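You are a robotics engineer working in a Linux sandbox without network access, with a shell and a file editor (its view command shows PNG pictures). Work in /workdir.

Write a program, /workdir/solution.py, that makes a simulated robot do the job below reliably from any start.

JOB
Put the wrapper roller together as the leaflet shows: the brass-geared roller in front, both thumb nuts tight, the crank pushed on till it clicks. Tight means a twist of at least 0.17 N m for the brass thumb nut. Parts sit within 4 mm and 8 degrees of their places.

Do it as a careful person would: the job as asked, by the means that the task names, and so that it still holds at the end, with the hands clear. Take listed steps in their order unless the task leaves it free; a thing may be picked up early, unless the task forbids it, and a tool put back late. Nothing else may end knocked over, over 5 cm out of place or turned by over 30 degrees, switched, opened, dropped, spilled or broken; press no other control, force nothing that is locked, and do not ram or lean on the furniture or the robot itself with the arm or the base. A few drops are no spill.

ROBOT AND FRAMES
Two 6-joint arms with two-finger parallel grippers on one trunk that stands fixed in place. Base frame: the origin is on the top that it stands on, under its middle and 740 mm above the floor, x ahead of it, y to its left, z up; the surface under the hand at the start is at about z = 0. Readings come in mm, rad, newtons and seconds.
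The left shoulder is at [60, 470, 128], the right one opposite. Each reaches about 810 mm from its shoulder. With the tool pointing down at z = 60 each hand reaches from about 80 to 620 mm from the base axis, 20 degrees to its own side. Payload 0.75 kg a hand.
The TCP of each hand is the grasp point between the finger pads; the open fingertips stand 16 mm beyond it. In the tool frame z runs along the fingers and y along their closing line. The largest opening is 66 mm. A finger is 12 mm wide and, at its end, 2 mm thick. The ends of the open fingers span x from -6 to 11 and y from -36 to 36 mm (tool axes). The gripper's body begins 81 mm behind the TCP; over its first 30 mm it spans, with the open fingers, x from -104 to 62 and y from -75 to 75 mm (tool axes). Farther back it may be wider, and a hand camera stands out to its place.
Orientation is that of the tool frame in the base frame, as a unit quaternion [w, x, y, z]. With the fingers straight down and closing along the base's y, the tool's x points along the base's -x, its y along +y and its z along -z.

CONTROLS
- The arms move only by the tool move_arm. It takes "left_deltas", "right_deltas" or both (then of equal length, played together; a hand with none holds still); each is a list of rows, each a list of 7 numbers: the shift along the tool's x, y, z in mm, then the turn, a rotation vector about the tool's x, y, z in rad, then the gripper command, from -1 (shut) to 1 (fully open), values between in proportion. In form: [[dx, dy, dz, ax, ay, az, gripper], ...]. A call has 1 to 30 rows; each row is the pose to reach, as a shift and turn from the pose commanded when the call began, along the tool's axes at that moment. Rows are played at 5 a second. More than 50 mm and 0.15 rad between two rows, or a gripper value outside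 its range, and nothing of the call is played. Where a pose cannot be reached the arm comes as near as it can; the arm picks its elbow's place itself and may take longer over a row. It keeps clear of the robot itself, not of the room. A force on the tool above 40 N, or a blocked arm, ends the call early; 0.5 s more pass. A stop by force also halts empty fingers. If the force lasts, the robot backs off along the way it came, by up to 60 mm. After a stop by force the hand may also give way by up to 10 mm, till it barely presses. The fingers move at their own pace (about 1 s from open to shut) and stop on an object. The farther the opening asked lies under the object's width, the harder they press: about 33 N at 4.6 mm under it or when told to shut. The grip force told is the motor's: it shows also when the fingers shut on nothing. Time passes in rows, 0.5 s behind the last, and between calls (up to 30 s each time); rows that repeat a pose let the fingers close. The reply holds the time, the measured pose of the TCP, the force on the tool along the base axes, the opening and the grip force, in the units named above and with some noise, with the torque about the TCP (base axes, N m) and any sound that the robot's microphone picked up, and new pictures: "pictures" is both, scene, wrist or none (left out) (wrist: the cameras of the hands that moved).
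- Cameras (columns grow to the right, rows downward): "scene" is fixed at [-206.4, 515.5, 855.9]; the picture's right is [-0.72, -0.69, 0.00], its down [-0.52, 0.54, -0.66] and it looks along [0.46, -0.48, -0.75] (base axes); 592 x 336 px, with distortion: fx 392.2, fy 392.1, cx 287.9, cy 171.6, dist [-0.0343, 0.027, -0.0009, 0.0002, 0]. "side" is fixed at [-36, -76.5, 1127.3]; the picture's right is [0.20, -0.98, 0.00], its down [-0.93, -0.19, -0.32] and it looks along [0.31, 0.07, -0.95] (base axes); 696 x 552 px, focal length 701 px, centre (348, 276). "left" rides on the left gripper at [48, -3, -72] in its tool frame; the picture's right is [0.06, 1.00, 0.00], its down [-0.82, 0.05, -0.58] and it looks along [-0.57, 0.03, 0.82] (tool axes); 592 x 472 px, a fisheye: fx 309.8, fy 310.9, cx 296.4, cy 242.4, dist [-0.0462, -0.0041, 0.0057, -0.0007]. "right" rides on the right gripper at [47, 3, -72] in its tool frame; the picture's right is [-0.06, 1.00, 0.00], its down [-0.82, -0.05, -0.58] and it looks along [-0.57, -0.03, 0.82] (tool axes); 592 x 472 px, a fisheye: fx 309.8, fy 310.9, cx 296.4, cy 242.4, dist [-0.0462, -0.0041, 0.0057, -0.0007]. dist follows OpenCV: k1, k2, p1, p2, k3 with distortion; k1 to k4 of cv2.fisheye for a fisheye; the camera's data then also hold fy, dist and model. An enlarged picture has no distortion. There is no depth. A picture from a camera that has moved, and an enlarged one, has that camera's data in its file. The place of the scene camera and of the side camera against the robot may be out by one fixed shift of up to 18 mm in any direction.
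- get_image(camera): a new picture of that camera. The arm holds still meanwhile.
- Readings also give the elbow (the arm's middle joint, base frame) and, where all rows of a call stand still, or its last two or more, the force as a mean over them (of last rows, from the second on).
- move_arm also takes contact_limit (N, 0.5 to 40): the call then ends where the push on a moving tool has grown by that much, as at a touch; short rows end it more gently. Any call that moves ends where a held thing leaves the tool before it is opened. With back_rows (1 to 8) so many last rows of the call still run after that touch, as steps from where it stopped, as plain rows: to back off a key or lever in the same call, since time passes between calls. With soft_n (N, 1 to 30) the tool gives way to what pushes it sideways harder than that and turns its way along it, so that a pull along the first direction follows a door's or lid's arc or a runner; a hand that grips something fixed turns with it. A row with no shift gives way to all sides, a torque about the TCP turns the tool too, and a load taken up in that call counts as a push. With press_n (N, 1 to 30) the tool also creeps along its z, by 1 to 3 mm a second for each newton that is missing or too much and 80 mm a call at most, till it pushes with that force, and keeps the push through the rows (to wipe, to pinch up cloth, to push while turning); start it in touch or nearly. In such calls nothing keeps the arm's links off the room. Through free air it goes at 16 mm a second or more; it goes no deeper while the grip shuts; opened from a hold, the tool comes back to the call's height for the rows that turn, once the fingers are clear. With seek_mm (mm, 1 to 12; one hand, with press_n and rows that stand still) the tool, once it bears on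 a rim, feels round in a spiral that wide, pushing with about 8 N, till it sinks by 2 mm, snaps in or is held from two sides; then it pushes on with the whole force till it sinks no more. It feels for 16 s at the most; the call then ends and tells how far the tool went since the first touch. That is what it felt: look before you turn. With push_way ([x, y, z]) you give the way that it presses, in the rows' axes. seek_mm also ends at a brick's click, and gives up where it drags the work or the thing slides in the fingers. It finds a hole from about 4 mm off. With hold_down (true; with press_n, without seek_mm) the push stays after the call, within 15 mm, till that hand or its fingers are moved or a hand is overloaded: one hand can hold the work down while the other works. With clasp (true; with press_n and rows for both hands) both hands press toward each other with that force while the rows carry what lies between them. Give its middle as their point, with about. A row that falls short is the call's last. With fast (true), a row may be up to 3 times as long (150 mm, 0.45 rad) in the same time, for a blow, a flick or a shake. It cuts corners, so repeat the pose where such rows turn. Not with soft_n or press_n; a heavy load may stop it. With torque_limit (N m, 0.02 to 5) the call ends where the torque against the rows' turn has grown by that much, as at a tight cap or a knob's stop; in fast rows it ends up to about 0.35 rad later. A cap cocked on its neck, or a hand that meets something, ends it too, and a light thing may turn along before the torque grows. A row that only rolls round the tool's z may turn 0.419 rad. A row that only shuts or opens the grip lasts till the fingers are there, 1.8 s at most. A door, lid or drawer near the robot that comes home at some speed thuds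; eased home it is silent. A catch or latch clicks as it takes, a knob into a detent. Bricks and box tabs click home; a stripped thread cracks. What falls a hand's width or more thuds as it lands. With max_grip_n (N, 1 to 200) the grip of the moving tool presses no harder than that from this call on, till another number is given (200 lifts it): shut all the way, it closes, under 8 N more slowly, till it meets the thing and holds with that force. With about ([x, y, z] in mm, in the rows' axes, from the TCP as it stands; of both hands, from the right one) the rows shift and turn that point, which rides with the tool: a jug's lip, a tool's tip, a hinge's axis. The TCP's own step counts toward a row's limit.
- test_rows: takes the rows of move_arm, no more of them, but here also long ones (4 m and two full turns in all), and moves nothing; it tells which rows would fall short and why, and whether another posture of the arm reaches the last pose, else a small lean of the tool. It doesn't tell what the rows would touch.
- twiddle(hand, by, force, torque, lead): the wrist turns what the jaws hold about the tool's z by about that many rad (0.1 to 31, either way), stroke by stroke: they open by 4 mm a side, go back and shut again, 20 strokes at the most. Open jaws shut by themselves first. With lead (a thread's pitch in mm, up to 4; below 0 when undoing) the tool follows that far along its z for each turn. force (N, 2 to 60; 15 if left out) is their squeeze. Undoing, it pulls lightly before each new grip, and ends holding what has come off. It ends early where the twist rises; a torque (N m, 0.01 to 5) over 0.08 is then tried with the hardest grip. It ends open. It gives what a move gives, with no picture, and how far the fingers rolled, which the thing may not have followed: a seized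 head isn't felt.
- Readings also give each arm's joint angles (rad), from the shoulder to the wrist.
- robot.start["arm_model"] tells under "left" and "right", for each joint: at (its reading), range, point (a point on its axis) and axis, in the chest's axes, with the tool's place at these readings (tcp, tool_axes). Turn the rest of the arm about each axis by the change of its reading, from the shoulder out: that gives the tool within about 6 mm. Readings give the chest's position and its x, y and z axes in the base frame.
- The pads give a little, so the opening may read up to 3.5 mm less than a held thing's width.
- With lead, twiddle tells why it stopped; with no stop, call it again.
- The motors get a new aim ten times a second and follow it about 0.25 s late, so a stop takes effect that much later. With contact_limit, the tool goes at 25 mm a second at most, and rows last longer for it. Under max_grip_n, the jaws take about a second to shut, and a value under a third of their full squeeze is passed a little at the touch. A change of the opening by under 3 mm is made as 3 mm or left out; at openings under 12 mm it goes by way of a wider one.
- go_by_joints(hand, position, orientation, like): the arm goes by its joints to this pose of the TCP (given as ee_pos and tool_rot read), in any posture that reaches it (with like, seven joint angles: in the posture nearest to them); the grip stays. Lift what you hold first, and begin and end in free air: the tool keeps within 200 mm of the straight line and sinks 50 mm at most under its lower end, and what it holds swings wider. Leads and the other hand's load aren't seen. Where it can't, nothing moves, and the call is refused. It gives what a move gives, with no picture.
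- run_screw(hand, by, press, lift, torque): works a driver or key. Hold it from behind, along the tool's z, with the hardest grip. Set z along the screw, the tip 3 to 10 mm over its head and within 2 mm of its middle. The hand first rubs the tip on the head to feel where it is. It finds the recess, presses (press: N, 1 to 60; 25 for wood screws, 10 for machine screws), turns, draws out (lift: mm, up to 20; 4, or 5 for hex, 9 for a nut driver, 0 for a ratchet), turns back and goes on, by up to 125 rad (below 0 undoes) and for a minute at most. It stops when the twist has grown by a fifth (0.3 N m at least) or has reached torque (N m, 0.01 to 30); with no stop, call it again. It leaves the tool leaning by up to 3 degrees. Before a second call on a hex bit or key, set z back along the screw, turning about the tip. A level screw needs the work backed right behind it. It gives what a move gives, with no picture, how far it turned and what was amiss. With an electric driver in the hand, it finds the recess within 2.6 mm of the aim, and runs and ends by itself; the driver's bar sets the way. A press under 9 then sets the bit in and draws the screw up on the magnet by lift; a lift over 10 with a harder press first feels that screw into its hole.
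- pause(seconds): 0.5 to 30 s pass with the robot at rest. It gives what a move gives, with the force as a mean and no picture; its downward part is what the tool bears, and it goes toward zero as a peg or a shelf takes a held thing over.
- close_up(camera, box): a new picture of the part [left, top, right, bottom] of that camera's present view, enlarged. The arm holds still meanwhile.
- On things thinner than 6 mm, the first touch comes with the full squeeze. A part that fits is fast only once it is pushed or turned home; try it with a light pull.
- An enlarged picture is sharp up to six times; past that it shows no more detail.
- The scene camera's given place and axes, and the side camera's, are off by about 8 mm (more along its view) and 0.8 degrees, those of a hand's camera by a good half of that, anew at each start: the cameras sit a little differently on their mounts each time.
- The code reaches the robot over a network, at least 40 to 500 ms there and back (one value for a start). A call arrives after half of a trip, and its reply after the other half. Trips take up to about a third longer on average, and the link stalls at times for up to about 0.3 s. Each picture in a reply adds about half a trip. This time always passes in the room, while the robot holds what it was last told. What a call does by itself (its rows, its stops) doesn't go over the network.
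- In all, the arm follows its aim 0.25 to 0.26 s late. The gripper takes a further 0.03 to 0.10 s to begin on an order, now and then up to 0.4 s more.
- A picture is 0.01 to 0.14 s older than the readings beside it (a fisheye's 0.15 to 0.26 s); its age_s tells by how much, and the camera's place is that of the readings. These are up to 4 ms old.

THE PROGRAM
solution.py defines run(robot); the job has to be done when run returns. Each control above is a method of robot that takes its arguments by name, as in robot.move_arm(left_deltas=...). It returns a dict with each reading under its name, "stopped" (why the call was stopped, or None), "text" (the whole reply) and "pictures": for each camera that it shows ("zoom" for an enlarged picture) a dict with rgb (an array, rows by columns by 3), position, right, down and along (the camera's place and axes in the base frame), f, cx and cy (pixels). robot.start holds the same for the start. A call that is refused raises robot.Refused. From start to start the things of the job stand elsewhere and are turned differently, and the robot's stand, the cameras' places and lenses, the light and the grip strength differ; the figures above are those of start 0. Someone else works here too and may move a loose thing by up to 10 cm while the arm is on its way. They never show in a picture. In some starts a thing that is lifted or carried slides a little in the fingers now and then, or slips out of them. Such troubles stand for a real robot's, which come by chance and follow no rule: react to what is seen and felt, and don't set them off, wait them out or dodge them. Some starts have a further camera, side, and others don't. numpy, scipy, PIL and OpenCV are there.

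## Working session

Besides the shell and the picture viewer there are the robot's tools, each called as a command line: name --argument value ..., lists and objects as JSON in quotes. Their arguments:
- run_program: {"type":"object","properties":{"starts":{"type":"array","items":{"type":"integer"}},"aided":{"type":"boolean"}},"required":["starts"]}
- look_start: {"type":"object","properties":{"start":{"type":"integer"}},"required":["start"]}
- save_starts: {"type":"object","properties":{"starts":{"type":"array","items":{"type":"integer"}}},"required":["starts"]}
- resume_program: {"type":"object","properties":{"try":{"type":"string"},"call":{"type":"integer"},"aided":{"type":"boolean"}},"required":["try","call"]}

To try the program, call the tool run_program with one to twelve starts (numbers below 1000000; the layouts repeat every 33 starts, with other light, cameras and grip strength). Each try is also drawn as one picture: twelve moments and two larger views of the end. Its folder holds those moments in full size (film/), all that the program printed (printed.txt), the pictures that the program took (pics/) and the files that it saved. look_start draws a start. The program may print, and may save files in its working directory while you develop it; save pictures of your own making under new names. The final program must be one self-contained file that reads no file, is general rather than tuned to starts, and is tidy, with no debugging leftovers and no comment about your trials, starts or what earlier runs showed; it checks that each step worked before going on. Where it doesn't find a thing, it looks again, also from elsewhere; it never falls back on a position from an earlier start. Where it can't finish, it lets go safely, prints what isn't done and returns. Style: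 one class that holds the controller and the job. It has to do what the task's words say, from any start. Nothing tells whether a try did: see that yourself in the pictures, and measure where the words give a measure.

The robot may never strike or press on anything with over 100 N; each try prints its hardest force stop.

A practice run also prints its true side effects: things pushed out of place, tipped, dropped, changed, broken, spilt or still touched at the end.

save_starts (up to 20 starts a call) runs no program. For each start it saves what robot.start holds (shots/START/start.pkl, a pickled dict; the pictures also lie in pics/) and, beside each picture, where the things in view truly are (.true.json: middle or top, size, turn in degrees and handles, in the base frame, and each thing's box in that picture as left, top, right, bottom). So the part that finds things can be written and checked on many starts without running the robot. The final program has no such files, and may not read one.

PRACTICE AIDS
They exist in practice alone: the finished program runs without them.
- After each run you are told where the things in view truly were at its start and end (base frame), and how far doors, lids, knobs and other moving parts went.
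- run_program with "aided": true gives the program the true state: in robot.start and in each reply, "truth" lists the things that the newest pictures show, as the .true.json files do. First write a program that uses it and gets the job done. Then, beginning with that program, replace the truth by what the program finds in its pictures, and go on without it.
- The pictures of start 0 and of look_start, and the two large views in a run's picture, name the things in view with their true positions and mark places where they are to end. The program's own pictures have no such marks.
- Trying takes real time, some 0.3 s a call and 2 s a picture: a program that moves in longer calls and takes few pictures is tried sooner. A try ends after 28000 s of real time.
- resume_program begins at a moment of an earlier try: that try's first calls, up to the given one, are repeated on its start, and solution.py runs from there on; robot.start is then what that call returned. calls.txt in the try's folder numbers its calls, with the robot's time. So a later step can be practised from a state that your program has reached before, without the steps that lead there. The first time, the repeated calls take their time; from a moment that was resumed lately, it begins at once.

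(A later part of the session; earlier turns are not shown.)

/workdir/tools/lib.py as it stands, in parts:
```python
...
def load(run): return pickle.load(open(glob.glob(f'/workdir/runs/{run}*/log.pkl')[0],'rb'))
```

```bash
cd /workdir && ls runs/049_start336/pics | grep png | sed -n 30,52p | tr '\n' ' '; python3 - <<'EOF'
import cv2,glob,numpy as np,os
fs=sorted(glob.glob('/workdir/runs/049_start336/pics/*.png'))
sel=[f for f in fs if 158<=int(os.path.basename(f)[:3])<=220]
ims=[]
for f in sel[-9:]:
    im=cv2.imread(f); cv2.putText(im,os.path.basename(f),(5,20),0,0.7,(0,255,255),2); ims.append(im)
while len(ims)%3: ims.append(np.zeros_like(ims[0]))
cv2.imwrite('/workdir/v/m.png',np.vstack([np.hstack(ims[i:i+3]) for i in range(0,len(ims),3)]))
EOF
```

```text
172_right.png 186_right.png 187_left.png 194_right.png 195_left.png 210_left.png 216_right.png 217_left.png 223_left.png 235_left.png 236_right.png 241_left.png 242_right.png 259_left.png 260_right.png 266_left.png 278_left.png 279_right.png 294_left.png 295_right.png 300_left.png 313_left.png 314_right.png 
```

View /workdir/v/m.png

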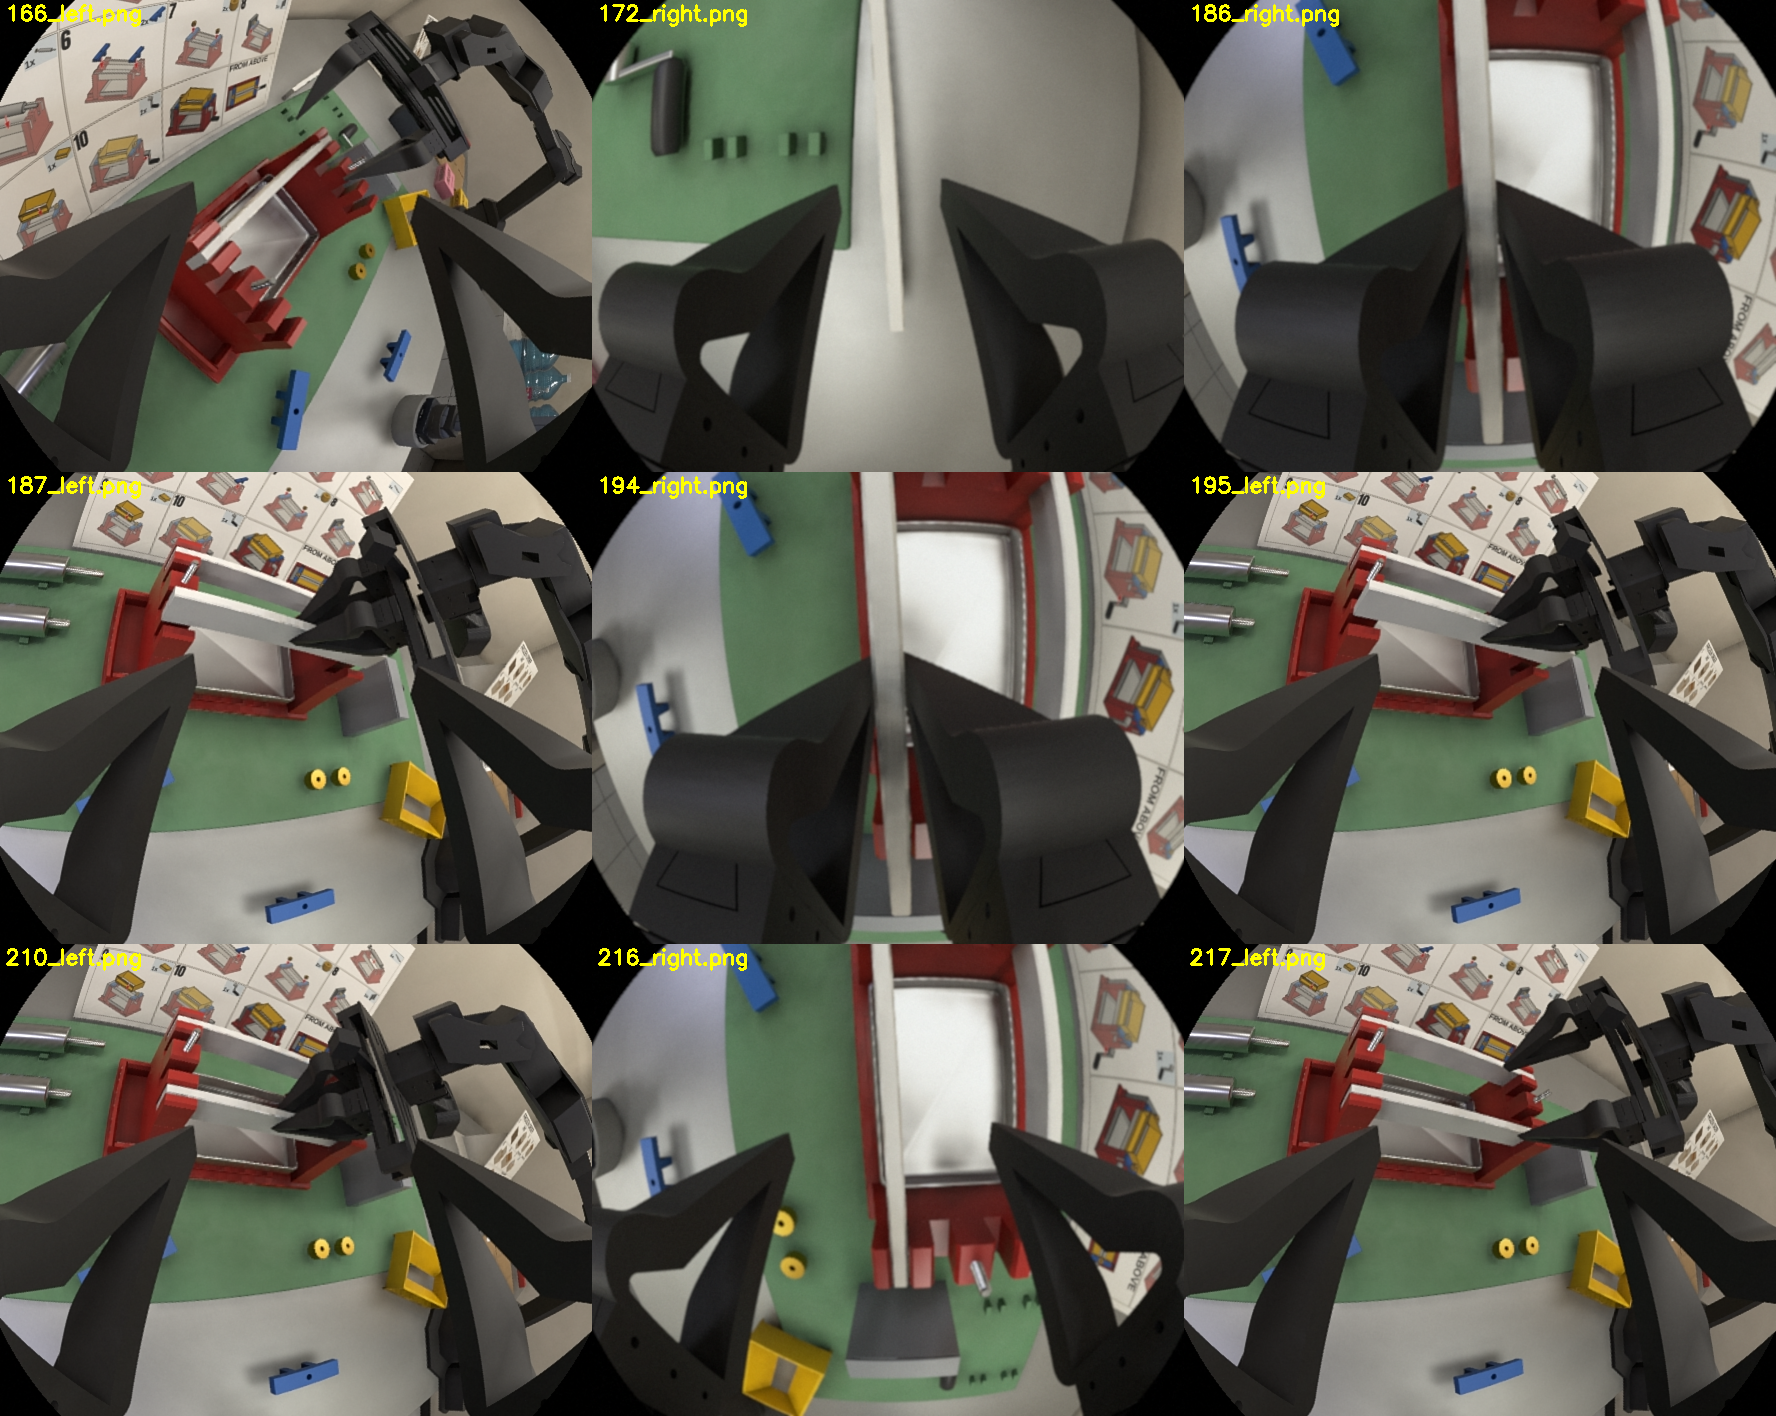

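```bash
cd /workdir && python3 - <<'EOF'
import cv2,glob,numpy as np,os,json
fs=sorted(glob.glob('/workdir/runs/049_start336/pics/*.png'),key=lambda f:int(os.path.basename(f).split('_')[0]))
calls=[l.split() for l in open('/workdir/runs/049_start336/calls.txt') if 'get_image' in l]
fs=[f for f in fs if not os.path.basename(f).startswith('000')]
for f,c in zip(fs,calls):
    n=int(os.path.basename(f).split('_')[0])
    if n<215: continue
    j=json.load(open(f[:-4]+'.json'))
    p=np.array(j['position']); a=np.array(j['along'])
    print(os.path.basename(f)[:-4][:5],c[0],c[1],p.round().astype(int).tolist(),end=' | ')
EOF
```

```text
216_r 187 270.1 [385, -5, 246] | 217_l 188 270.2 [246, 145, 306] | 223_l 193 288.3 [424, 245, 157] | 235_l 204 308.5 [392, -40, 206] | 236_r 205 308.6 [484, -248, 150] | 241_l 209 313.3 [397, -40, 203] | 242_r 210 313.4 [485, -248, 150] | 259_l 226 331.4 [371, -38, 244] | 260_r 227 331.6 [486, -247, 150] | 266_l 232 348.4 [494, 318, 171] | 278_l 243 369.3 [426, 9, 215] | 279_r 244 369.4 [183, -128, 150] | 294_l 258 387.6 [434, 36, 253] | 295_r 259 387.8 [182, -129, 149] | 300_l 264 400.9 [133, -17, 168] | 313_l 276 425.2 [459, 94, 246] | 314_r 277 425.3 [384, -165, 158] | 321_l 283 432.3 [460, 95, 240] | 322_r 284 432.4 [384, -165, 157] | 347_l 308 458.2 [458, 97, 264] | 348_r 309 458.4 [383, -165, 155] | 353_r 314 470.3 [307, 22, 121] | 367_r 327 497.0 [354, -92, 209] | 368_l 328 497.1 [484, 156, 153] | 391_r 350 520.7 [322, -94, 225] | 392_l 351 520.9 [484, 154, 153] | 396_r 355 532.7 [282, -114, 126] | 412_r 370 562.0 [380, -117, 238] | 413_l 371 562.1 [486, 154, 166] | 421_r 378 570.6 [376, -117, 244] | 422_l 379 570.7 [486, 154, 167] | 437_r 394 586.1 [372, -120, 285] | 438_l 395 586.3 [487, 153, 167] | 444_r 400 599.4 [465, -77, 235] |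 510_r 463 737.3 [472, -105, 278] | 517_l 469 752.9 [276, -127, 149] | 528_l 480 774.4 [418, 60, 252] | 529_r 481 774.5 [374, -161, 173] | 539_l 490 785.9 [421, 61, 246] | 540_r 491 786.0 [373, -161, 172] | 561_l 512 809.0 [415, 74, 291] | 562_r 513 809.2 [373, -161, 170] | 567_l 518 818.5 [435, 49, 236] | 647_l 595 957.7 [430, 48, 272] | 652_r 600 969.8 [371, -194, 233] | 665_r 612 993.5 [256, -60, 201] | 666_l 613 993.6 [43, 148, 201] | 677_l 624 1006.2 [43, 149, 200] | 678_r 625 1006.3 [253, -64, 238] | 683_l 630 1018.1 [244, 26, 239] | 697_l 643 1043.4 [298, 191, 320] | 700_l 646 1048.0 [399, 192, 339] | 704_l 650 1055.0 [359, 136, 338] | 708_l 653 1081.9 [299, 189, 316] | 711_l 656 1086.7 [477, 245, 336] | 715_l 660 1094.0 [450, 182, 334] | 719_r 664 1122.1 [302, -190, 315] | 723_l 668 1129.7 [421, 320, 315] | 726_l 671 1134.2 [353, 197, 313] | 731_l 675 1165.0 [528, 233, 160] | 743_l 687 1195.4 [132, 171, 107] | 744_r 688 1195.6 [-18, -171, 181] | 748_l 692 1200.2 [136, 166, 107] | 749_r 693 1200.4 [-18, -171, 180] | 761_l 705 1212.8 [147, 192, 93] | 762_r 706 1212.9 [-18, -172, 179] | 769_l 712 1235.0 [-20, 171, 39] | 783_l 726 1270.4 [420, 144, 236] | 784_r 727 1270.5 [185, -27, 345] | 791_l 734 1278.9 [426, 148, 235] | 792_r 735 1279.0 [186, -27, 346] | 800_l 743 1287.2 [428, 131, 218] | 801_r 744 1287.3 [186, -27, 346] | 813_l 755 1299.7 [429, 135, 259] | 814_r 756 1299.8 [186, -26, 346] | 819_r 761 1311.6 [85, -322, 131] | 831_r 773 1332.3 [330, -44, 243] | 832_l 774 1332.5 [464, 229, 246] | 841_r 783 1344.6 [332, -50, 247] | 842_l 784 1344.7 [465, 228, 246] | 851_r 793 1354.7 [332, -51, 218] | 852_l 794 1354.8 [465, 227, 246] | 867_r 808 1370.8 [292, -54, 244] | 868_l 809 1371.1 [465, 226, 246] | 872_r 813 1381.7 [372, -382, 129] | 883_r 824 1401.6 [444, -214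, 135] | 884_l 825 1401.7 [205, -32, 90] | 893_r 834 1413.3 [443, -216, 140] | 894_l 835 1413.5 [206, -31, 88] | 921_r 861 1449.2 [359, -250, 104] | 938_r 878 1466.5 [358, -251, 106] | 
```

```bash
cd /workdir && cat > tools/pm.py <<'EOF'
"""pm.py RUNDIR n1 n2 ... : montage of the program's own pictures -> v/m.png"""
import cv2,glob,numpy as np,os,sys
d=sys.argv[1]; ims=[]; cols=int(os.environ.get('C',4)); sc=float(os.environ.get('S',0.75))
for n in sys.argv[2:]:
    f=glob.glob('/workdir/runs/%s/pics/%03d_*.png'%(d,int(n)))[0]
    im=cv2.resize(cv2.imread(f),None,fx=sc,fy=sc,interpolation=cv2.INTER_AREA); cv2.putText(im,os.path.basename(f)[:5],(5,20),0,0.7,(0,255,255),2); ims.append(im)
while len(ims)%cols: ims.append(np.zeros_like(ims[0]))
cv2.imwrite('/workdir/v/m.png',np.vstack([np.hstack(ims[i:i+cols]) for i in range(0,len(ims),cols)]))
EOF
C=4 S=0.8 python3 tools/pm.py 049_start336 259 295 348 391 392 396 437 510 562 677 697 731
```

```text
(no output)
```

View /workdir/v/m.png

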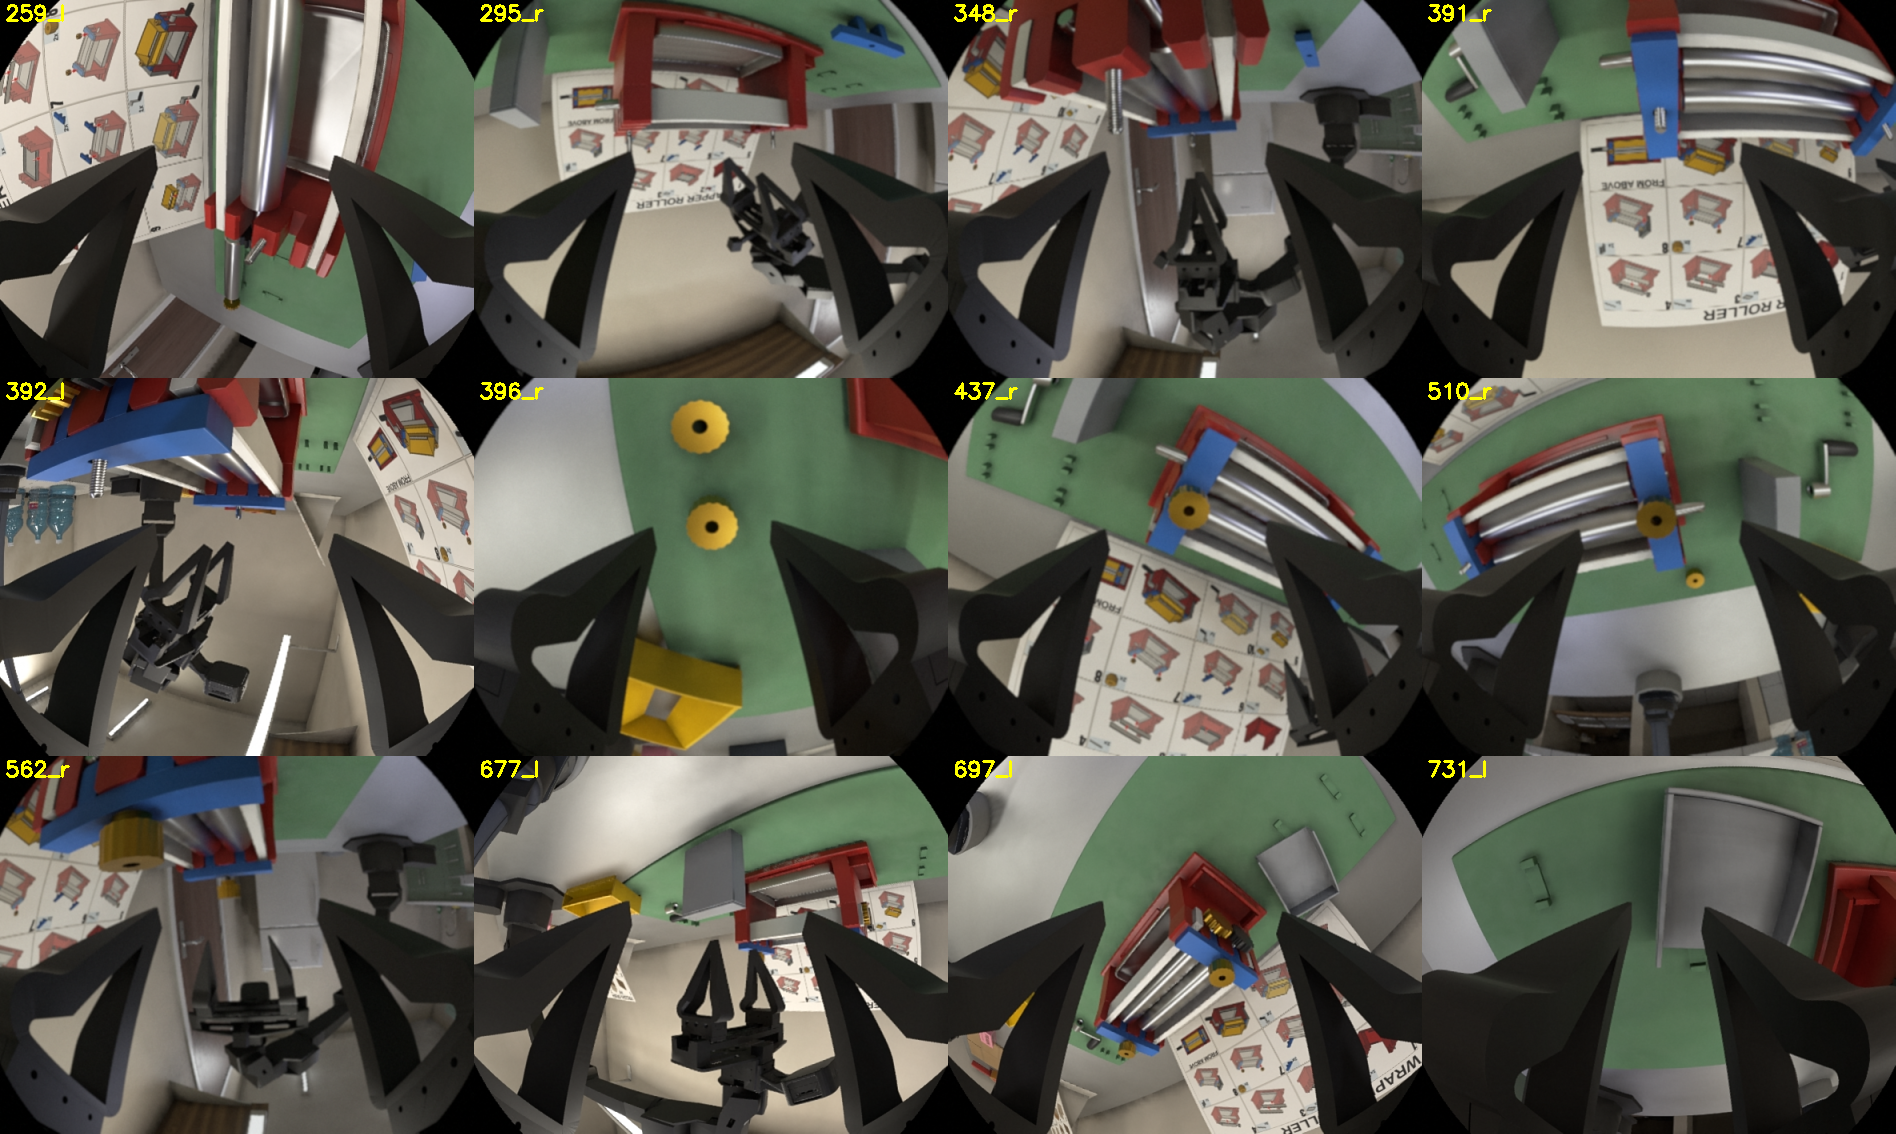

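```bash
cd /workdir && printf 'def run(robot):\n    pass\n' > solution.py
```

```text
(no output)
```

resume_program --try "049_start336" --call 756

```text
start 336: the program ran to its end; ended at 1300 s after 0 calls; force stops 0; side effects: none; picture: runs/050_start336/film.png
truly, at the start (base frame, mm): steel flour pan middle [267.0, 343.0, 18.0], turned 145.0 degrees; white wiper bar middle [490.0, -397.0, 23.0], turned 83.0 degrees; drive roller middle [490.0, 281.0, 25.0], turned 0.0 degrees; blue bearing block middle [127.0, -63.0, 15.0], turned -2.0 degrees; white wiper bar middle [557.0, -356.0, 15.0], turned 96.0 degrees; idler roller middle [420.0, 292.0, 25.0], turned 0.0 degrees; blue bearing block middle [266.0, 113.0, 23.0], turned 25.0 degrees; yellow hopper middle [213.0, -334.0, 26.0], turned -116.0 degrees; grey gear guard middle [375.0, -195.0, 58.0], turned -90.0 degrees; brass thumb nut middle [274.0, -109.0, 17.0], turned -139.0 degrees; brass thumb nut middle [275.0, -155.0, 17.0], turned -90.0 degrees; crank middle [400.0, -317.0, 19.0], turned 0.0 degrees; delivery label middle [295.0, -650.0, 75.0], turned -90.0 degrees; label feeder middle [321.0, -650.0, 38.0], turned -90.0 degrees; red roller frame middle [415.0, 14.0, 77.0], turned -90.0 degrees; green drying board middle [385.0, 0.0, 11.0], turned -90.0 degrees
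truly, at the end (base frame, mm): steel flour pan middle [413.0, 0.0, 31.0], turned -90.0 degrees; white wiper bar middle [452.0, -1.0, 105.0], turned 90.0 degrees; drive roller middle [399.0, -5.0, 98.0], turned 0.0 degrees; blue bearing block middle [414.0, 91.0, 118.0], turned -90.0 degrees; white wiper bar middle [376.0, 5.0, 105.0], turned 90.0 degrees; idler roller middle [430.0, 7.0, 98.0], turned 180.0 degrees; blue bearing block middle [414.0, -90.0, 118.0], turned -90.0 degrees; yellow hopper middle [212.0, -334.0, 26.0], turned -116.0 degrees; grey gear guard middle [414.0, 117.0, 71.0], turned -91.0 degrees; brass thumb nut middle [414.0, 90.0, 142.0], turned -147.0 degrees; brass thumb nut middle [415.0, -90.0, 142.0], turned 26.0 degrees; crank middle [400.0, -317.0, 19.0], turned 0.0 degrees; red roller frame middle [415.0, 14.0, 77.0], turned -90.0 degrees; green drying board middle [385.0, 0.0, 11.0], turned -90.0 degrees; wrapper roller leaflet middle [644.0, 10.0, 133.0], turned -90.0 degrees
```

resume_program --try "049_start336" --call 809

```text
start 336: the program ran to its end; ended at 1371 s after 0 calls; force stops 0; side effects: none; picture: runs/051_start336/film.png
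truly, at the start (base frame, mm): steel flour pan middle [267.0, 343.0, 18.0], turned 145.0 degrees; white wiper bar middle [490.0, -397.0, 23.0], turned 83.0 degrees; drive roller middle [490.0, 281.0, 25.0], turned 0.0 degrees; blue bearing block middle [127.0, -63.0, 15.0], turned -2.0 degrees; white wiper bar middle [557.0, -356.0, 15.0], turned 96.0 degrees; idler roller middle [420.0, 292.0, 25.0], turned 0.0 degrees; blue bearing block middle [266.0, 113.0, 23.0], turned 25.0 degrees; yellow hopper middle [213.0, -334.0, 26.0], turned -116.0 degrees; grey gear guard middle [375.0, -195.0, 58.0], turned -90.0 degrees; brass thumb nut middle [274.0, -109.0, 17.0], turned -139.0 degrees; brass thumb nut middle [275.0, -155.0, 17.0], turned -90.0 degrees; crank middle [400.0, -317.0, 19.0], turned 0.0 degrees; delivery label middle [295.0, -650.0, 75.0], turned -90.0 degrees; label feeder middle [321.0, -650.0, 38.0], turned -90.0 degrees; red roller frame middle [415.0, 14.0, 77.0], turned -90.0 degrees; green drying board middle [385.0, 0.0, 11.0], turned -90.0 degrees
truly, at the end (base frame, mm): steel flour pan middle [413.0, 0.0, 31.0], turned -90.0 degrees; white wiper bar middle [452.0, -1.0, 105.0], turned 90.0 degrees; drive roller middle [399.0, -5.0, 98.0], turned 0.0 degrees; blue bearing block middle [414.0, 91.0, 118.0], turned -90.0 degrees; white wiper bar middle [377.0, 5.0, 105.0], turned 90.0 degrees; idler roller middle [430.0, 7.0, 98.0], turned 180.0 degrees; blue bearing block middle [414.0, -90.0, 118.0], turned -90.0 degrees; yellow hopper middle [414.0, -1.0, 134.0], turned -90.0 degrees; grey gear guard middle [414.0, 117.0, 71.0], turned -91.0 degrees; brass thumb nut middle [415.0, 90.0, 142.0], turned -147.0 degrees; brass thumb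 nut middle [415.0, -90.0, 142.0], turned 26.0 degrees; crank middle [400.0, -317.0, 19.0], turned 0.0 degrees; red roller frame middle [415.0, 14.0, 77.0], turned -90.0 degrees; green drying board middle [385.0, 0.0, 11.0], turned -90.0 degrees; wrapper roller leaflet middle [644.0, 10.0, 133.0], turned -90.0 degrees
```

```bash
cd /workdir && cp final_049.py solution.py
```

```text
(no output)
```

```bash
cd /workdir && C=3 S=1.0 python3 tools/pm.py 049_start336 300 347 561 647 666 700
```

```text
(no output)
```

View /workdir/v/m.png

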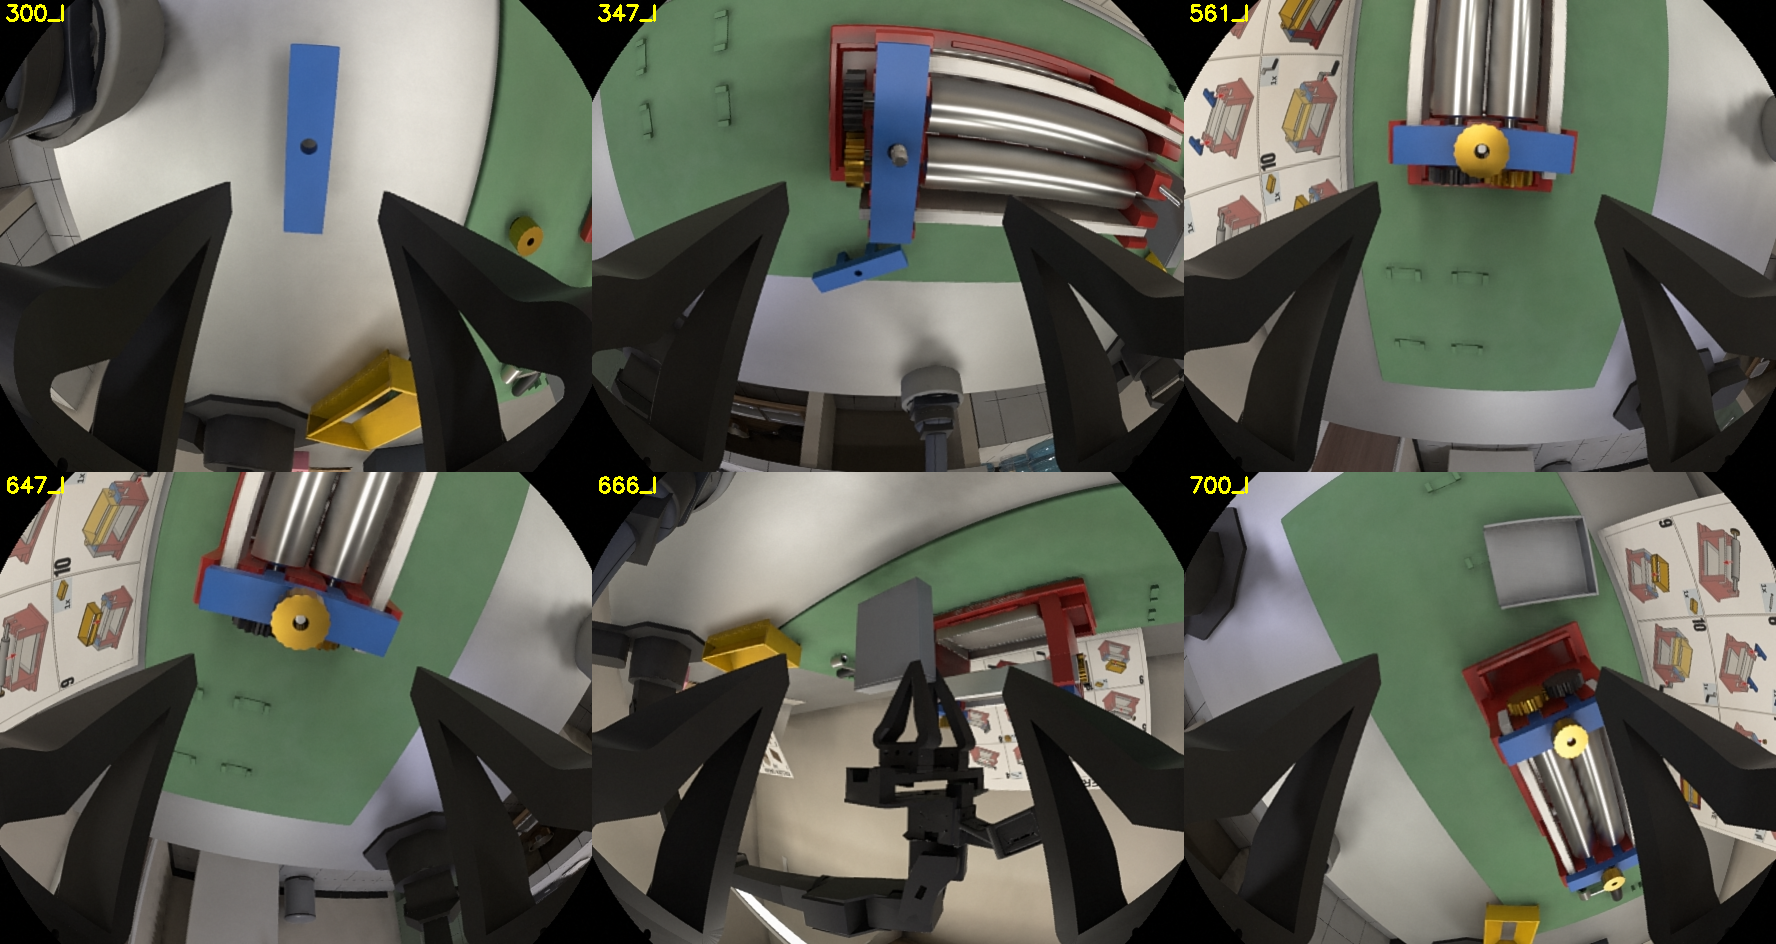

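```bash
cd /workdir && C=3 S=1.0 python3 tools/pm.py 049_start336 235 259 278 279 294 313
```

```text
(no output)
```

View /workdir/v/m.png

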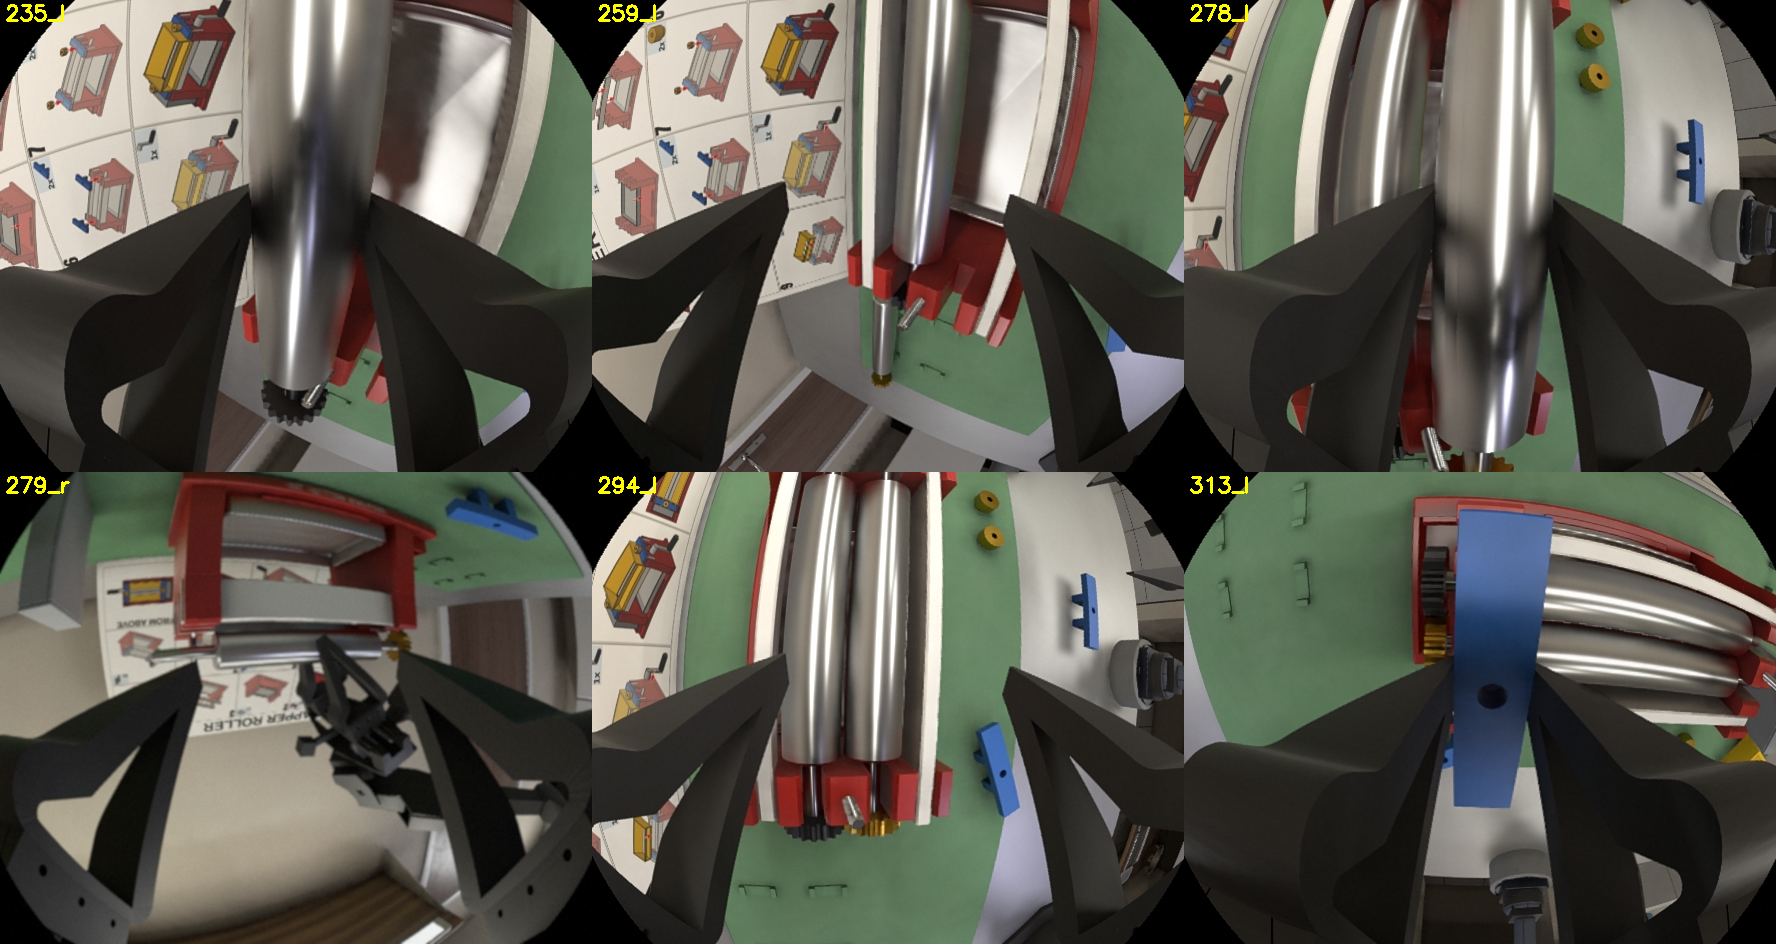

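```bash
cd /workdir && python3 - <<'EOF'
import cv2,numpy as np
ims=[]
for n in ('314_right','322_right','348_right'):
    im=cv2.imread('runs/049_start336/pics/%s.png'%n)[0:230,180:430]
    im=cv2.resize(im,None,fx=2,fy=2,interpolation=cv2.INTER_CUBIC); cv2.putText(im,n,(5,440),0,0.7,(0,255,255),2); ims.append(im)
cv2.imwrite('v/m.png',np.hstack(ims))
EOF
sed -n 258,310p runs/049_start336/calls.txt | awk '{printf "%s@%s%s ",$1,$2,($4=="get_image"?"I":"")}'
```

```text
258@387.6I 259@387.8I 260@392.9 261@398.0 262@399.8 263@400.9 264@400.9I 265@402.5 266@403.9 267@404.7 268@405.5 269@406.6 270@408.4 271@414.8 272@417.4 273@422.7 274@424.1 275@425.1 276@425.2I 277@425.3I 278@427.0 279@428.4 280@429.8 281@431.2 282@432.2 283@432.3I 284@432.4I 285@434.1 286@435.5 287@437.0 288@438.4 289@439.8 290@441.1 291@442.6 292@443.3 293@444.1 294@445.1 295@445.9 296@446.7 297@447.7 298@448.5 299@449.3 300@450.0 301@450.8 302@451.6 303@452.4 304@453.4 305@455.9 306@457.1 307@458.1 308@458.2I 309@458.4I 310@464.2 
```

View /workdir/v/m.png

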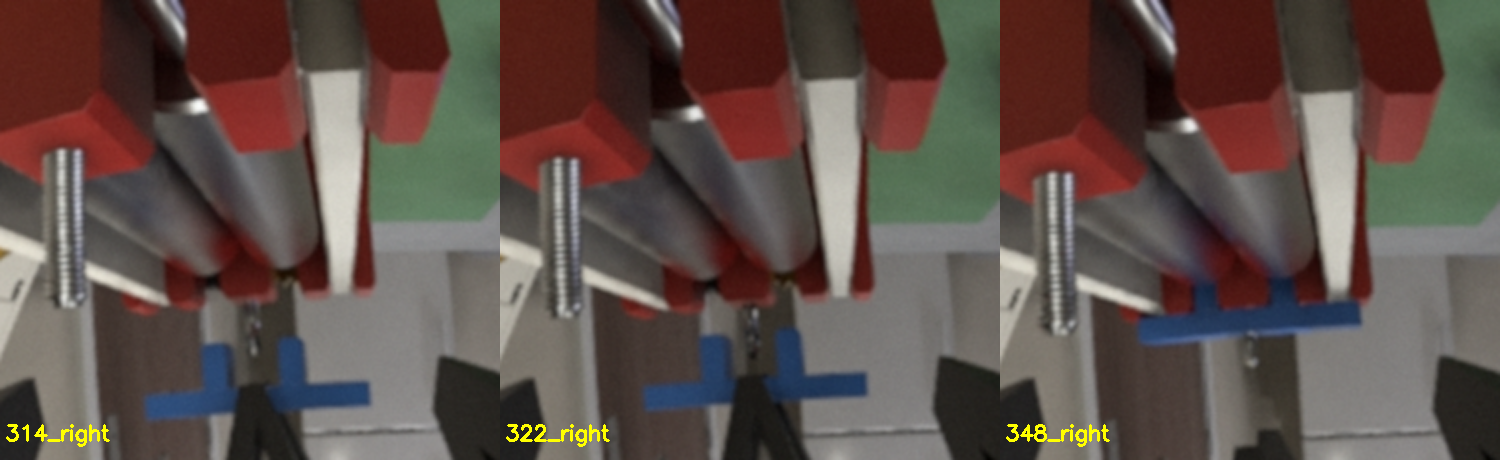

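```bash
cd /workdir && printf 'def run(robot):\n    pass\n' > solution.py
```

```text
(no output)
```

resume_program --try "049_start336" --call 227

```text
start 336: the program ran to its end; ended at 332 s after 0 calls; force stops 0; side effects: none; picture: runs/052_start336/film.png
truly, at the start (base frame, mm): steel flour pan middle [267.0, 343.0, 18.0], turned 145.0 degrees; white wiper bar middle [490.0, -397.0, 23.0], turned 83.0 degrees; drive roller middle [490.0, 281.0, 25.0], turned 0.0 degrees; blue bearing block middle [127.0, -63.0, 15.0], turned -2.0 degrees; white wiper bar middle [557.0, -356.0, 15.0], turned 96.0 degrees; idler roller middle [420.0, 292.0, 25.0], turned 0.0 degrees; blue bearing block middle [266.0, 113.0, 23.0], turned 25.0 degrees; yellow hopper middle [213.0, -334.0, 26.0], turned -116.0 degrees; grey gear guard middle [375.0, -195.0, 58.0], turned -90.0 degrees; brass thumb nut middle [274.0, -109.0, 17.0], turned -139.0 degrees; brass thumb nut middle [275.0, -155.0, 17.0], turned -90.0 degrees; crank middle [400.0, -317.0, 19.0], turned 0.0 degrees; delivery label middle [295.0, -650.0, 75.0], turned -90.0 degrees; label feeder middle [321.0, -650.0, 38.0], turned -90.0 degrees; red roller frame middle [415.0, 14.0, 77.0], turned -90.0 degrees; green drying board middle [385.0, 0.0, 11.0], turned -90.0 degrees
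truly, at the end (base frame, mm): steel flour pan middle [413.0, -1.0, 31.0], turned -90.0 degrees; white wiper bar middle [453.0, -1.0, 105.0], turned 90.0 degrees; drive roller middle [490.0, 281.0, 25.0], turned 0.0 degrees; blue bearing block middle [127.0, -63.0, 15.0], turned -2.0 degrees; white wiper bar middle [377.0, -1.0, 105.0], turned 90.0 degrees; idler roller middle [431.0, 7.0, 98.0], turned 180.0 degrees; blue bearing block middle [266.0, 113.0, 23.0], turned 25.0 degrees; yellow hopper middle [213.0, -334.0, 26.0], turned -116.0 degrees; grey gear guard middle [375.0, -195.0, 58.0], turned -90.0 degrees; brass thumb nut middle [274.0, -109.0, 17.0], turned -139.0 degrees; brass thumb nut middle [275.0, -155.0, 17.0], turned -90.0 degrees; crank middle [400.0, -317.0, 19.0], turned 0.0 degrees; red roller frame middle [415.0, 14.0, 77.0], turned -90.0 degrees; green drying board middle [385.0, 0.0, 11.0], turned -90.0 degrees; wrapper roller leaflet middle [644.0, 10.0, 133.0], turned -90.0 degrees
```

resume_program --try "049_start336" --call 259

```text
start 336: the program ran to its end; ended at 387 s after 0 calls; force stops 0; side effects: none; picture: runs/053_start336/film.png
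truly, at the start (base frame, mm): steel flour pan middle [267.0, 343.0, 18.0], turned 145.0 degrees; white wiper bar middle [490.0, -397.0, 23.0], turned 83.0 degrees; drive roller middle [490.0, 281.0, 25.0], turned 0.0 degrees; blue bearing block middle [127.0, -63.0, 15.0], turned -2.0 degrees; white wiper bar middle [557.0, -356.0, 15.0], turned 96.0 degrees; idler roller middle [420.0, 292.0, 25.0], turned 0.0 degrees; blue bearing block middle [266.0, 113.0, 23.0], turned 25.0 degrees; yellow hopper middle [213.0, -334.0, 26.0], turned -116.0 degrees; grey gear guard middle [375.0, -195.0, 58.0], turned -90.0 degrees; brass thumb nut middle [274.0, -109.0, 17.0], turned -139.0 degrees; brass thumb nut middle [275.0, -155.0, 17.0], turned -90.0 degrees; crank middle [400.0, -317.0, 19.0], turned 0.0 degrees; delivery label middle [295.0, -650.0, 75.0], turned -90.0 degrees; label feeder middle [321.0, -650.0, 38.0], turned -90.0 degrees; red roller frame middle [415.0, 14.0, 77.0], turned -90.0 degrees; green drying board middle [385.0, 0.0, 11.0], turned -90.0 degrees
truly, at the end (base frame, mm): steel flour pan middle [413.0, -1.0, 31.0], turned -90.0 degrees; white wiper bar middle [453.0, -1.0, 105.0], turned 90.0 degrees; drive roller middle [399.0, -5.0, 98.0], turned 0.0 degrees; blue bearing block middle [127.0, -63.0, 15.0], turned -2.0 degrees; white wiper bar middle [377.0, 0.0, 105.0], turned 90.0 degrees; idler roller middle [430.0, 7.0, 98.0], turned 180.0 degrees; blue bearing block middle [266.0, 113.0, 23.0], turned 25.0 degrees; yellow hopper middle [213.0, -334.0, 26.0], turned -116.0 degrees; grey gear guard middle [375.0, -195.0, 58.0], turned -90.0 degrees; brass thumb nut middle [274.0, -109.0, 17.0], turned -139.0 degrees; brass thumb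 nut middle [275.0, -155.0, 17.0], turned -90.0 degrees; crank middle [400.0, -317.0, 19.0], turned 0.0 degrees; red roller frame middle [415.0, 14.0, 77.0], turned -90.0 degrees; green drying board middle [385.0, 0.0, 11.0], turned -90.0 degrees; wrapper roller leaflet middle [644.0, 10.0, 133.0], turned -90.0 degrees
```

```bash
cd /workdir && cp final_049.py solution.py
```

```text
(no output)
```

```bash
cd /workdir && printf 'def run(robot):\n    pass\n' > solution.py
```

```text
(no output)
```

resume_program --try "049_start336" --call 272

```text
start 336: the program ran to its end; ended at 417 s after 0 calls; force stops 0; side effects: roll block0 is still touched; picture: runs/054_start336/film.png
truly, at the start (base frame, mm): steel flour pan middle [267.0, 343.0, 18.0], turned 145.0 degrees; white wiper bar middle [490.0, -397.0, 23.0], turned 83.0 degrees; drive roller middle [490.0, 281.0, 25.0], turned 0.0 degrees; blue bearing block middle [127.0, -63.0, 15.0], turned -2.0 degrees; white wiper bar middle [557.0, -356.0, 15.0], turned 96.0 degrees; idler roller middle [420.0, 292.0, 25.0], turned 0.0 degrees; blue bearing block middle [266.0, 113.0, 23.0], turned 25.0 degrees; yellow hopper middle [213.0, -334.0, 26.0], turned -116.0 degrees; grey gear guard middle [375.0, -195.0, 58.0], turned -90.0 degrees; brass thumb nut middle [274.0, -109.0, 17.0], turned -139.0 degrees; brass thumb nut middle [275.0, -155.0, 17.0], turned -90.0 degrees; crank middle [400.0, -317.0, 19.0], turned 0.0 degrees; delivery label middle [295.0, -650.0, 75.0], turned -90.0 degrees; label feeder middle [321.0, -650.0, 38.0], turned -90.0 degrees; red roller frame middle [415.0, 14.0, 77.0], turned -90.0 degrees; green drying board middle [385.0, 0.0, 11.0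], turned -90.0 degrees
truly, at the end (base frame, mm): steel flour pan middle [413.0, -1.0, 31.0], turned -90.0 degrees; white wiper bar middle [453.0, -1.0, 105.0], turned 90.0 degrees; drive roller middle [399.0, -5.0, 98.0], turned 0.0 degrees; blue bearing block middle [415.0, 88.0, 155.0], turned -90.0 degrees; white wiper bar middle [377.0, 0.0, 105.0], turned 90.0 degrees; idler roller middle [430.0, 7.0, 98.0], turned 180.0 degrees; blue bearing block middle [266.0, 113.0, 23.0], turned 25.0 degrees; yellow hopper middle [213.0, -334.0, 26.0], turned -116.0 degrees; grey gear guard middle [375.0, -195.0, 58.0], turned -90.0 degrees; brass thumb nut middle [274.0, -109.0, 17.0], turned -139.0 degrees; brass thumb nut middle [275.0, -155.0, 17.0], turned -90.0 degrees; crank middle [400.0, -317.0, 19.0], turned 0.0 degrees; red roller frame middle [415.0, 14.0, 77.0], turned -90.0 degrees; green drying board middle [385.0, 0.0, 11.0], turned -90.0 degrees; wrapper roller leaflet middle [644.0, 10.0, 133.0], turned -90.0 degrees; delivery label middle [295.0, -650.0, 75.0], turned -90.0 degrees
```

```bash
cd /workdir && cp final_049.py solution.py
```

```text
(no output)
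```

```bash
cd /workdir && printf 'def run(robot):\n    pass\n' > solution.py
```

```text
(no output)
```

resume_program --try "049_start336" --call 284

```text
start 336: the program ran to its end; ended at 432 s after 0 calls; force stops 0; side effects: roll block0 is still touched; picture: runs/055_start336/film.png
truly, at the start (base frame, mm): steel flour pan middle [267.0, 343.0, 18.0], turned 145.0 degrees; white wiper bar middle [490.0, -397.0, 23.0], turned 83.0 degrees; drive roller middle [490.0, 281.0, 25.0], turned 0.0 degrees; blue bearing block middle [127.0, -63.0, 15.0], turned -2.0 degrees; white wiper bar middle [557.0, -356.0, 15.0], turned 96.0 degrees; idler roller middle [420.0, 292.0, 25.0], turned 0.0 degrees; blue bearing block middle [266.0, 113.0, 23.0], turned 25.0 degrees; yellow hopper middle [213.0, -334.0, 26.0], turned -116.0 degrees; grey gear guard middle [375.0, -195.0, 58.0], turned -90.0 degrees; brass thumb nut middle [274.0, -109.0, 17.0], turned -139.0 degrees; brass thumb nut middle [275.0, -155.0, 17.0], turned -90.0 degrees; crank middle [400.0, -317.0, 19.0], turned 0.0 degrees; delivery label middle [295.0, -650.0, 75.0], turned -90.0 degrees; label feeder middle [321.0, -650.0, 38.0], turned -90.0 degrees; red roller frame middle [415.0, 14.0, 77.0], turned -90.0 degrees; green drying board middle [385.0, 0.0, 11.0], turned -90.0 degrees
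truly, at the end (base frame, mm): steel flour pan middle [413.0, -1.0, 31.0], turned -90.0 degrees; white wiper bar middle [453.0, -1.0, 105.0], turned 90.0 degrees; drive roller middle [399.0, -5.0, 98.0], turned 0.0 degrees; blue bearing block middle [415.0, 90.0, 148.0], turned -90.0 degrees; white wiper bar middle [377.0, 0.0, 105.0], turned 90.0 degrees; idler roller middle [430.0, 7.0, 98.0], turned 180.0 degrees; blue bearing block middle [266.0, 113.0, 23.0], turned 25.0 degrees; yellow hopper middle [213.0, -334.0, 26.0], turned -116.0 degrees; grey gear guard middle [375.0, -195.0, 58.0], turned -90.0 degrees; brass thumb nut middle [274.0, -109.0, 17.0], turned -139.0 degrees; brass thumb nut middle [275.0, -155.0, 17.0], turned -90.0 degrees; crank middle [400.0, -317.0, 19.0], turned 0.0 degrees; red roller frame middle [415.0, 14.0, 77.0], turned -90.0 degrees; green drying board middle [385.0, 0.0, 11.0], turned -90.0 degrees; wrapper roller leaflet middle [644.0, 10.0, 133.0], turned -90.0 degrees
```

```bash
cd /workdir && cp final_049.py solution.py
```

```text
(no output)
```

```bash
cd /workdir && printf 'def run(robot):\n    pass\n' > solution.py
```

```text
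(no output)
```

resume_program --try "049_start336" --call 309

```text
start 336: the program ran to its end; ended at 458 s after 0 calls; force stops 0; side effects: none; picture: runs/056_start336/film.png
truly, at the start (base frame, mm): steel flour pan middle [267.0, 343.0, 18.0], turned 145.0 degrees; white wiper bar middle [490.0, -397.0, 23.0], turned 83.0 degrees; drive roller middle [490.0, 281.0, 25.0], turned 0.0 degrees; blue bearing block middle [127.0, -63.0, 15.0], turned -2.0 degrees; white wiper bar middle [557.0, -356.0, 15.0], turned 96.0 degrees; idler roller middle [420.0, 292.0, 25.0], turned 0.0 degrees; blue bearing block middle [266.0, 113.0, 23.0], turned 25.0 degrees; yellow hopper middle [213.0, -334.0, 26.0], turned -116.0 degrees; grey gear guard middle [375.0, -195.0, 58.0], turned -90.0 degrees; brass thumb nut middle [274.0, -109.0, 17.0], turned -139.0 degrees; brass thumb nut middle [275.0, -155.0, 17.0], turned -90.0 degrees; crank middle [400.0, -317.0, 19.0], turned 0.0 degrees; delivery label middle [295.0, -650.0, 75.0], turned -90.0 degrees; label feeder middle [321.0, -650.0, 38.0], turned -90.0 degrees; red roller frame middle [415.0, 14.0, 77.0], turned -90.0 degrees; green drying board middle [385.0, 0.0, 11.0], turned -90.0 degrees
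truly, at the end (base frame, mm): steel flour pan middle [413.0, -1.0, 31.0], turned -90.0 degrees; white wiper bar middle [453.0, -1.0, 105.0], turned 90.0 degrees; drive roller middle [399.0, -5.0, 98.0], turned 0.0 degrees; blue bearing block middle [415.0, 91.0, 119.0], turned -90.0 degrees; white wiper bar middle [377.0, 0.0, 105.0], turned 90.0 degrees; idler roller middle [430.0, 7.0, 98.0], turned 180.0 degrees; blue bearing block middle [266.0, 113.0, 23.0], turned 25.0 degrees; yellow hopper middle [213.0, -334.0, 26.0], turned -116.0 degrees; grey gear guard middle [375.0, -195.0, 58.0], turned -90.0 degrees; brass thumb nut middle [274.0, -109.0, 17.0], turned -139.0 degrees; brass thumb nut middle [275.0, -155.0, 17.0], turned -90.0 degrees; crank middle [400.0, -318.0, 19.0], turned 0.0 degrees; red roller frame middle [415.0, 14.0, 77.0], turned -90.0 degrees; green drying board middle [385.0, 0.0, 11.0], turned -90.0 degrees; wrapper roller leaflet middle [644.0, 10.0, 133.0], turned -90.0 degrees
```

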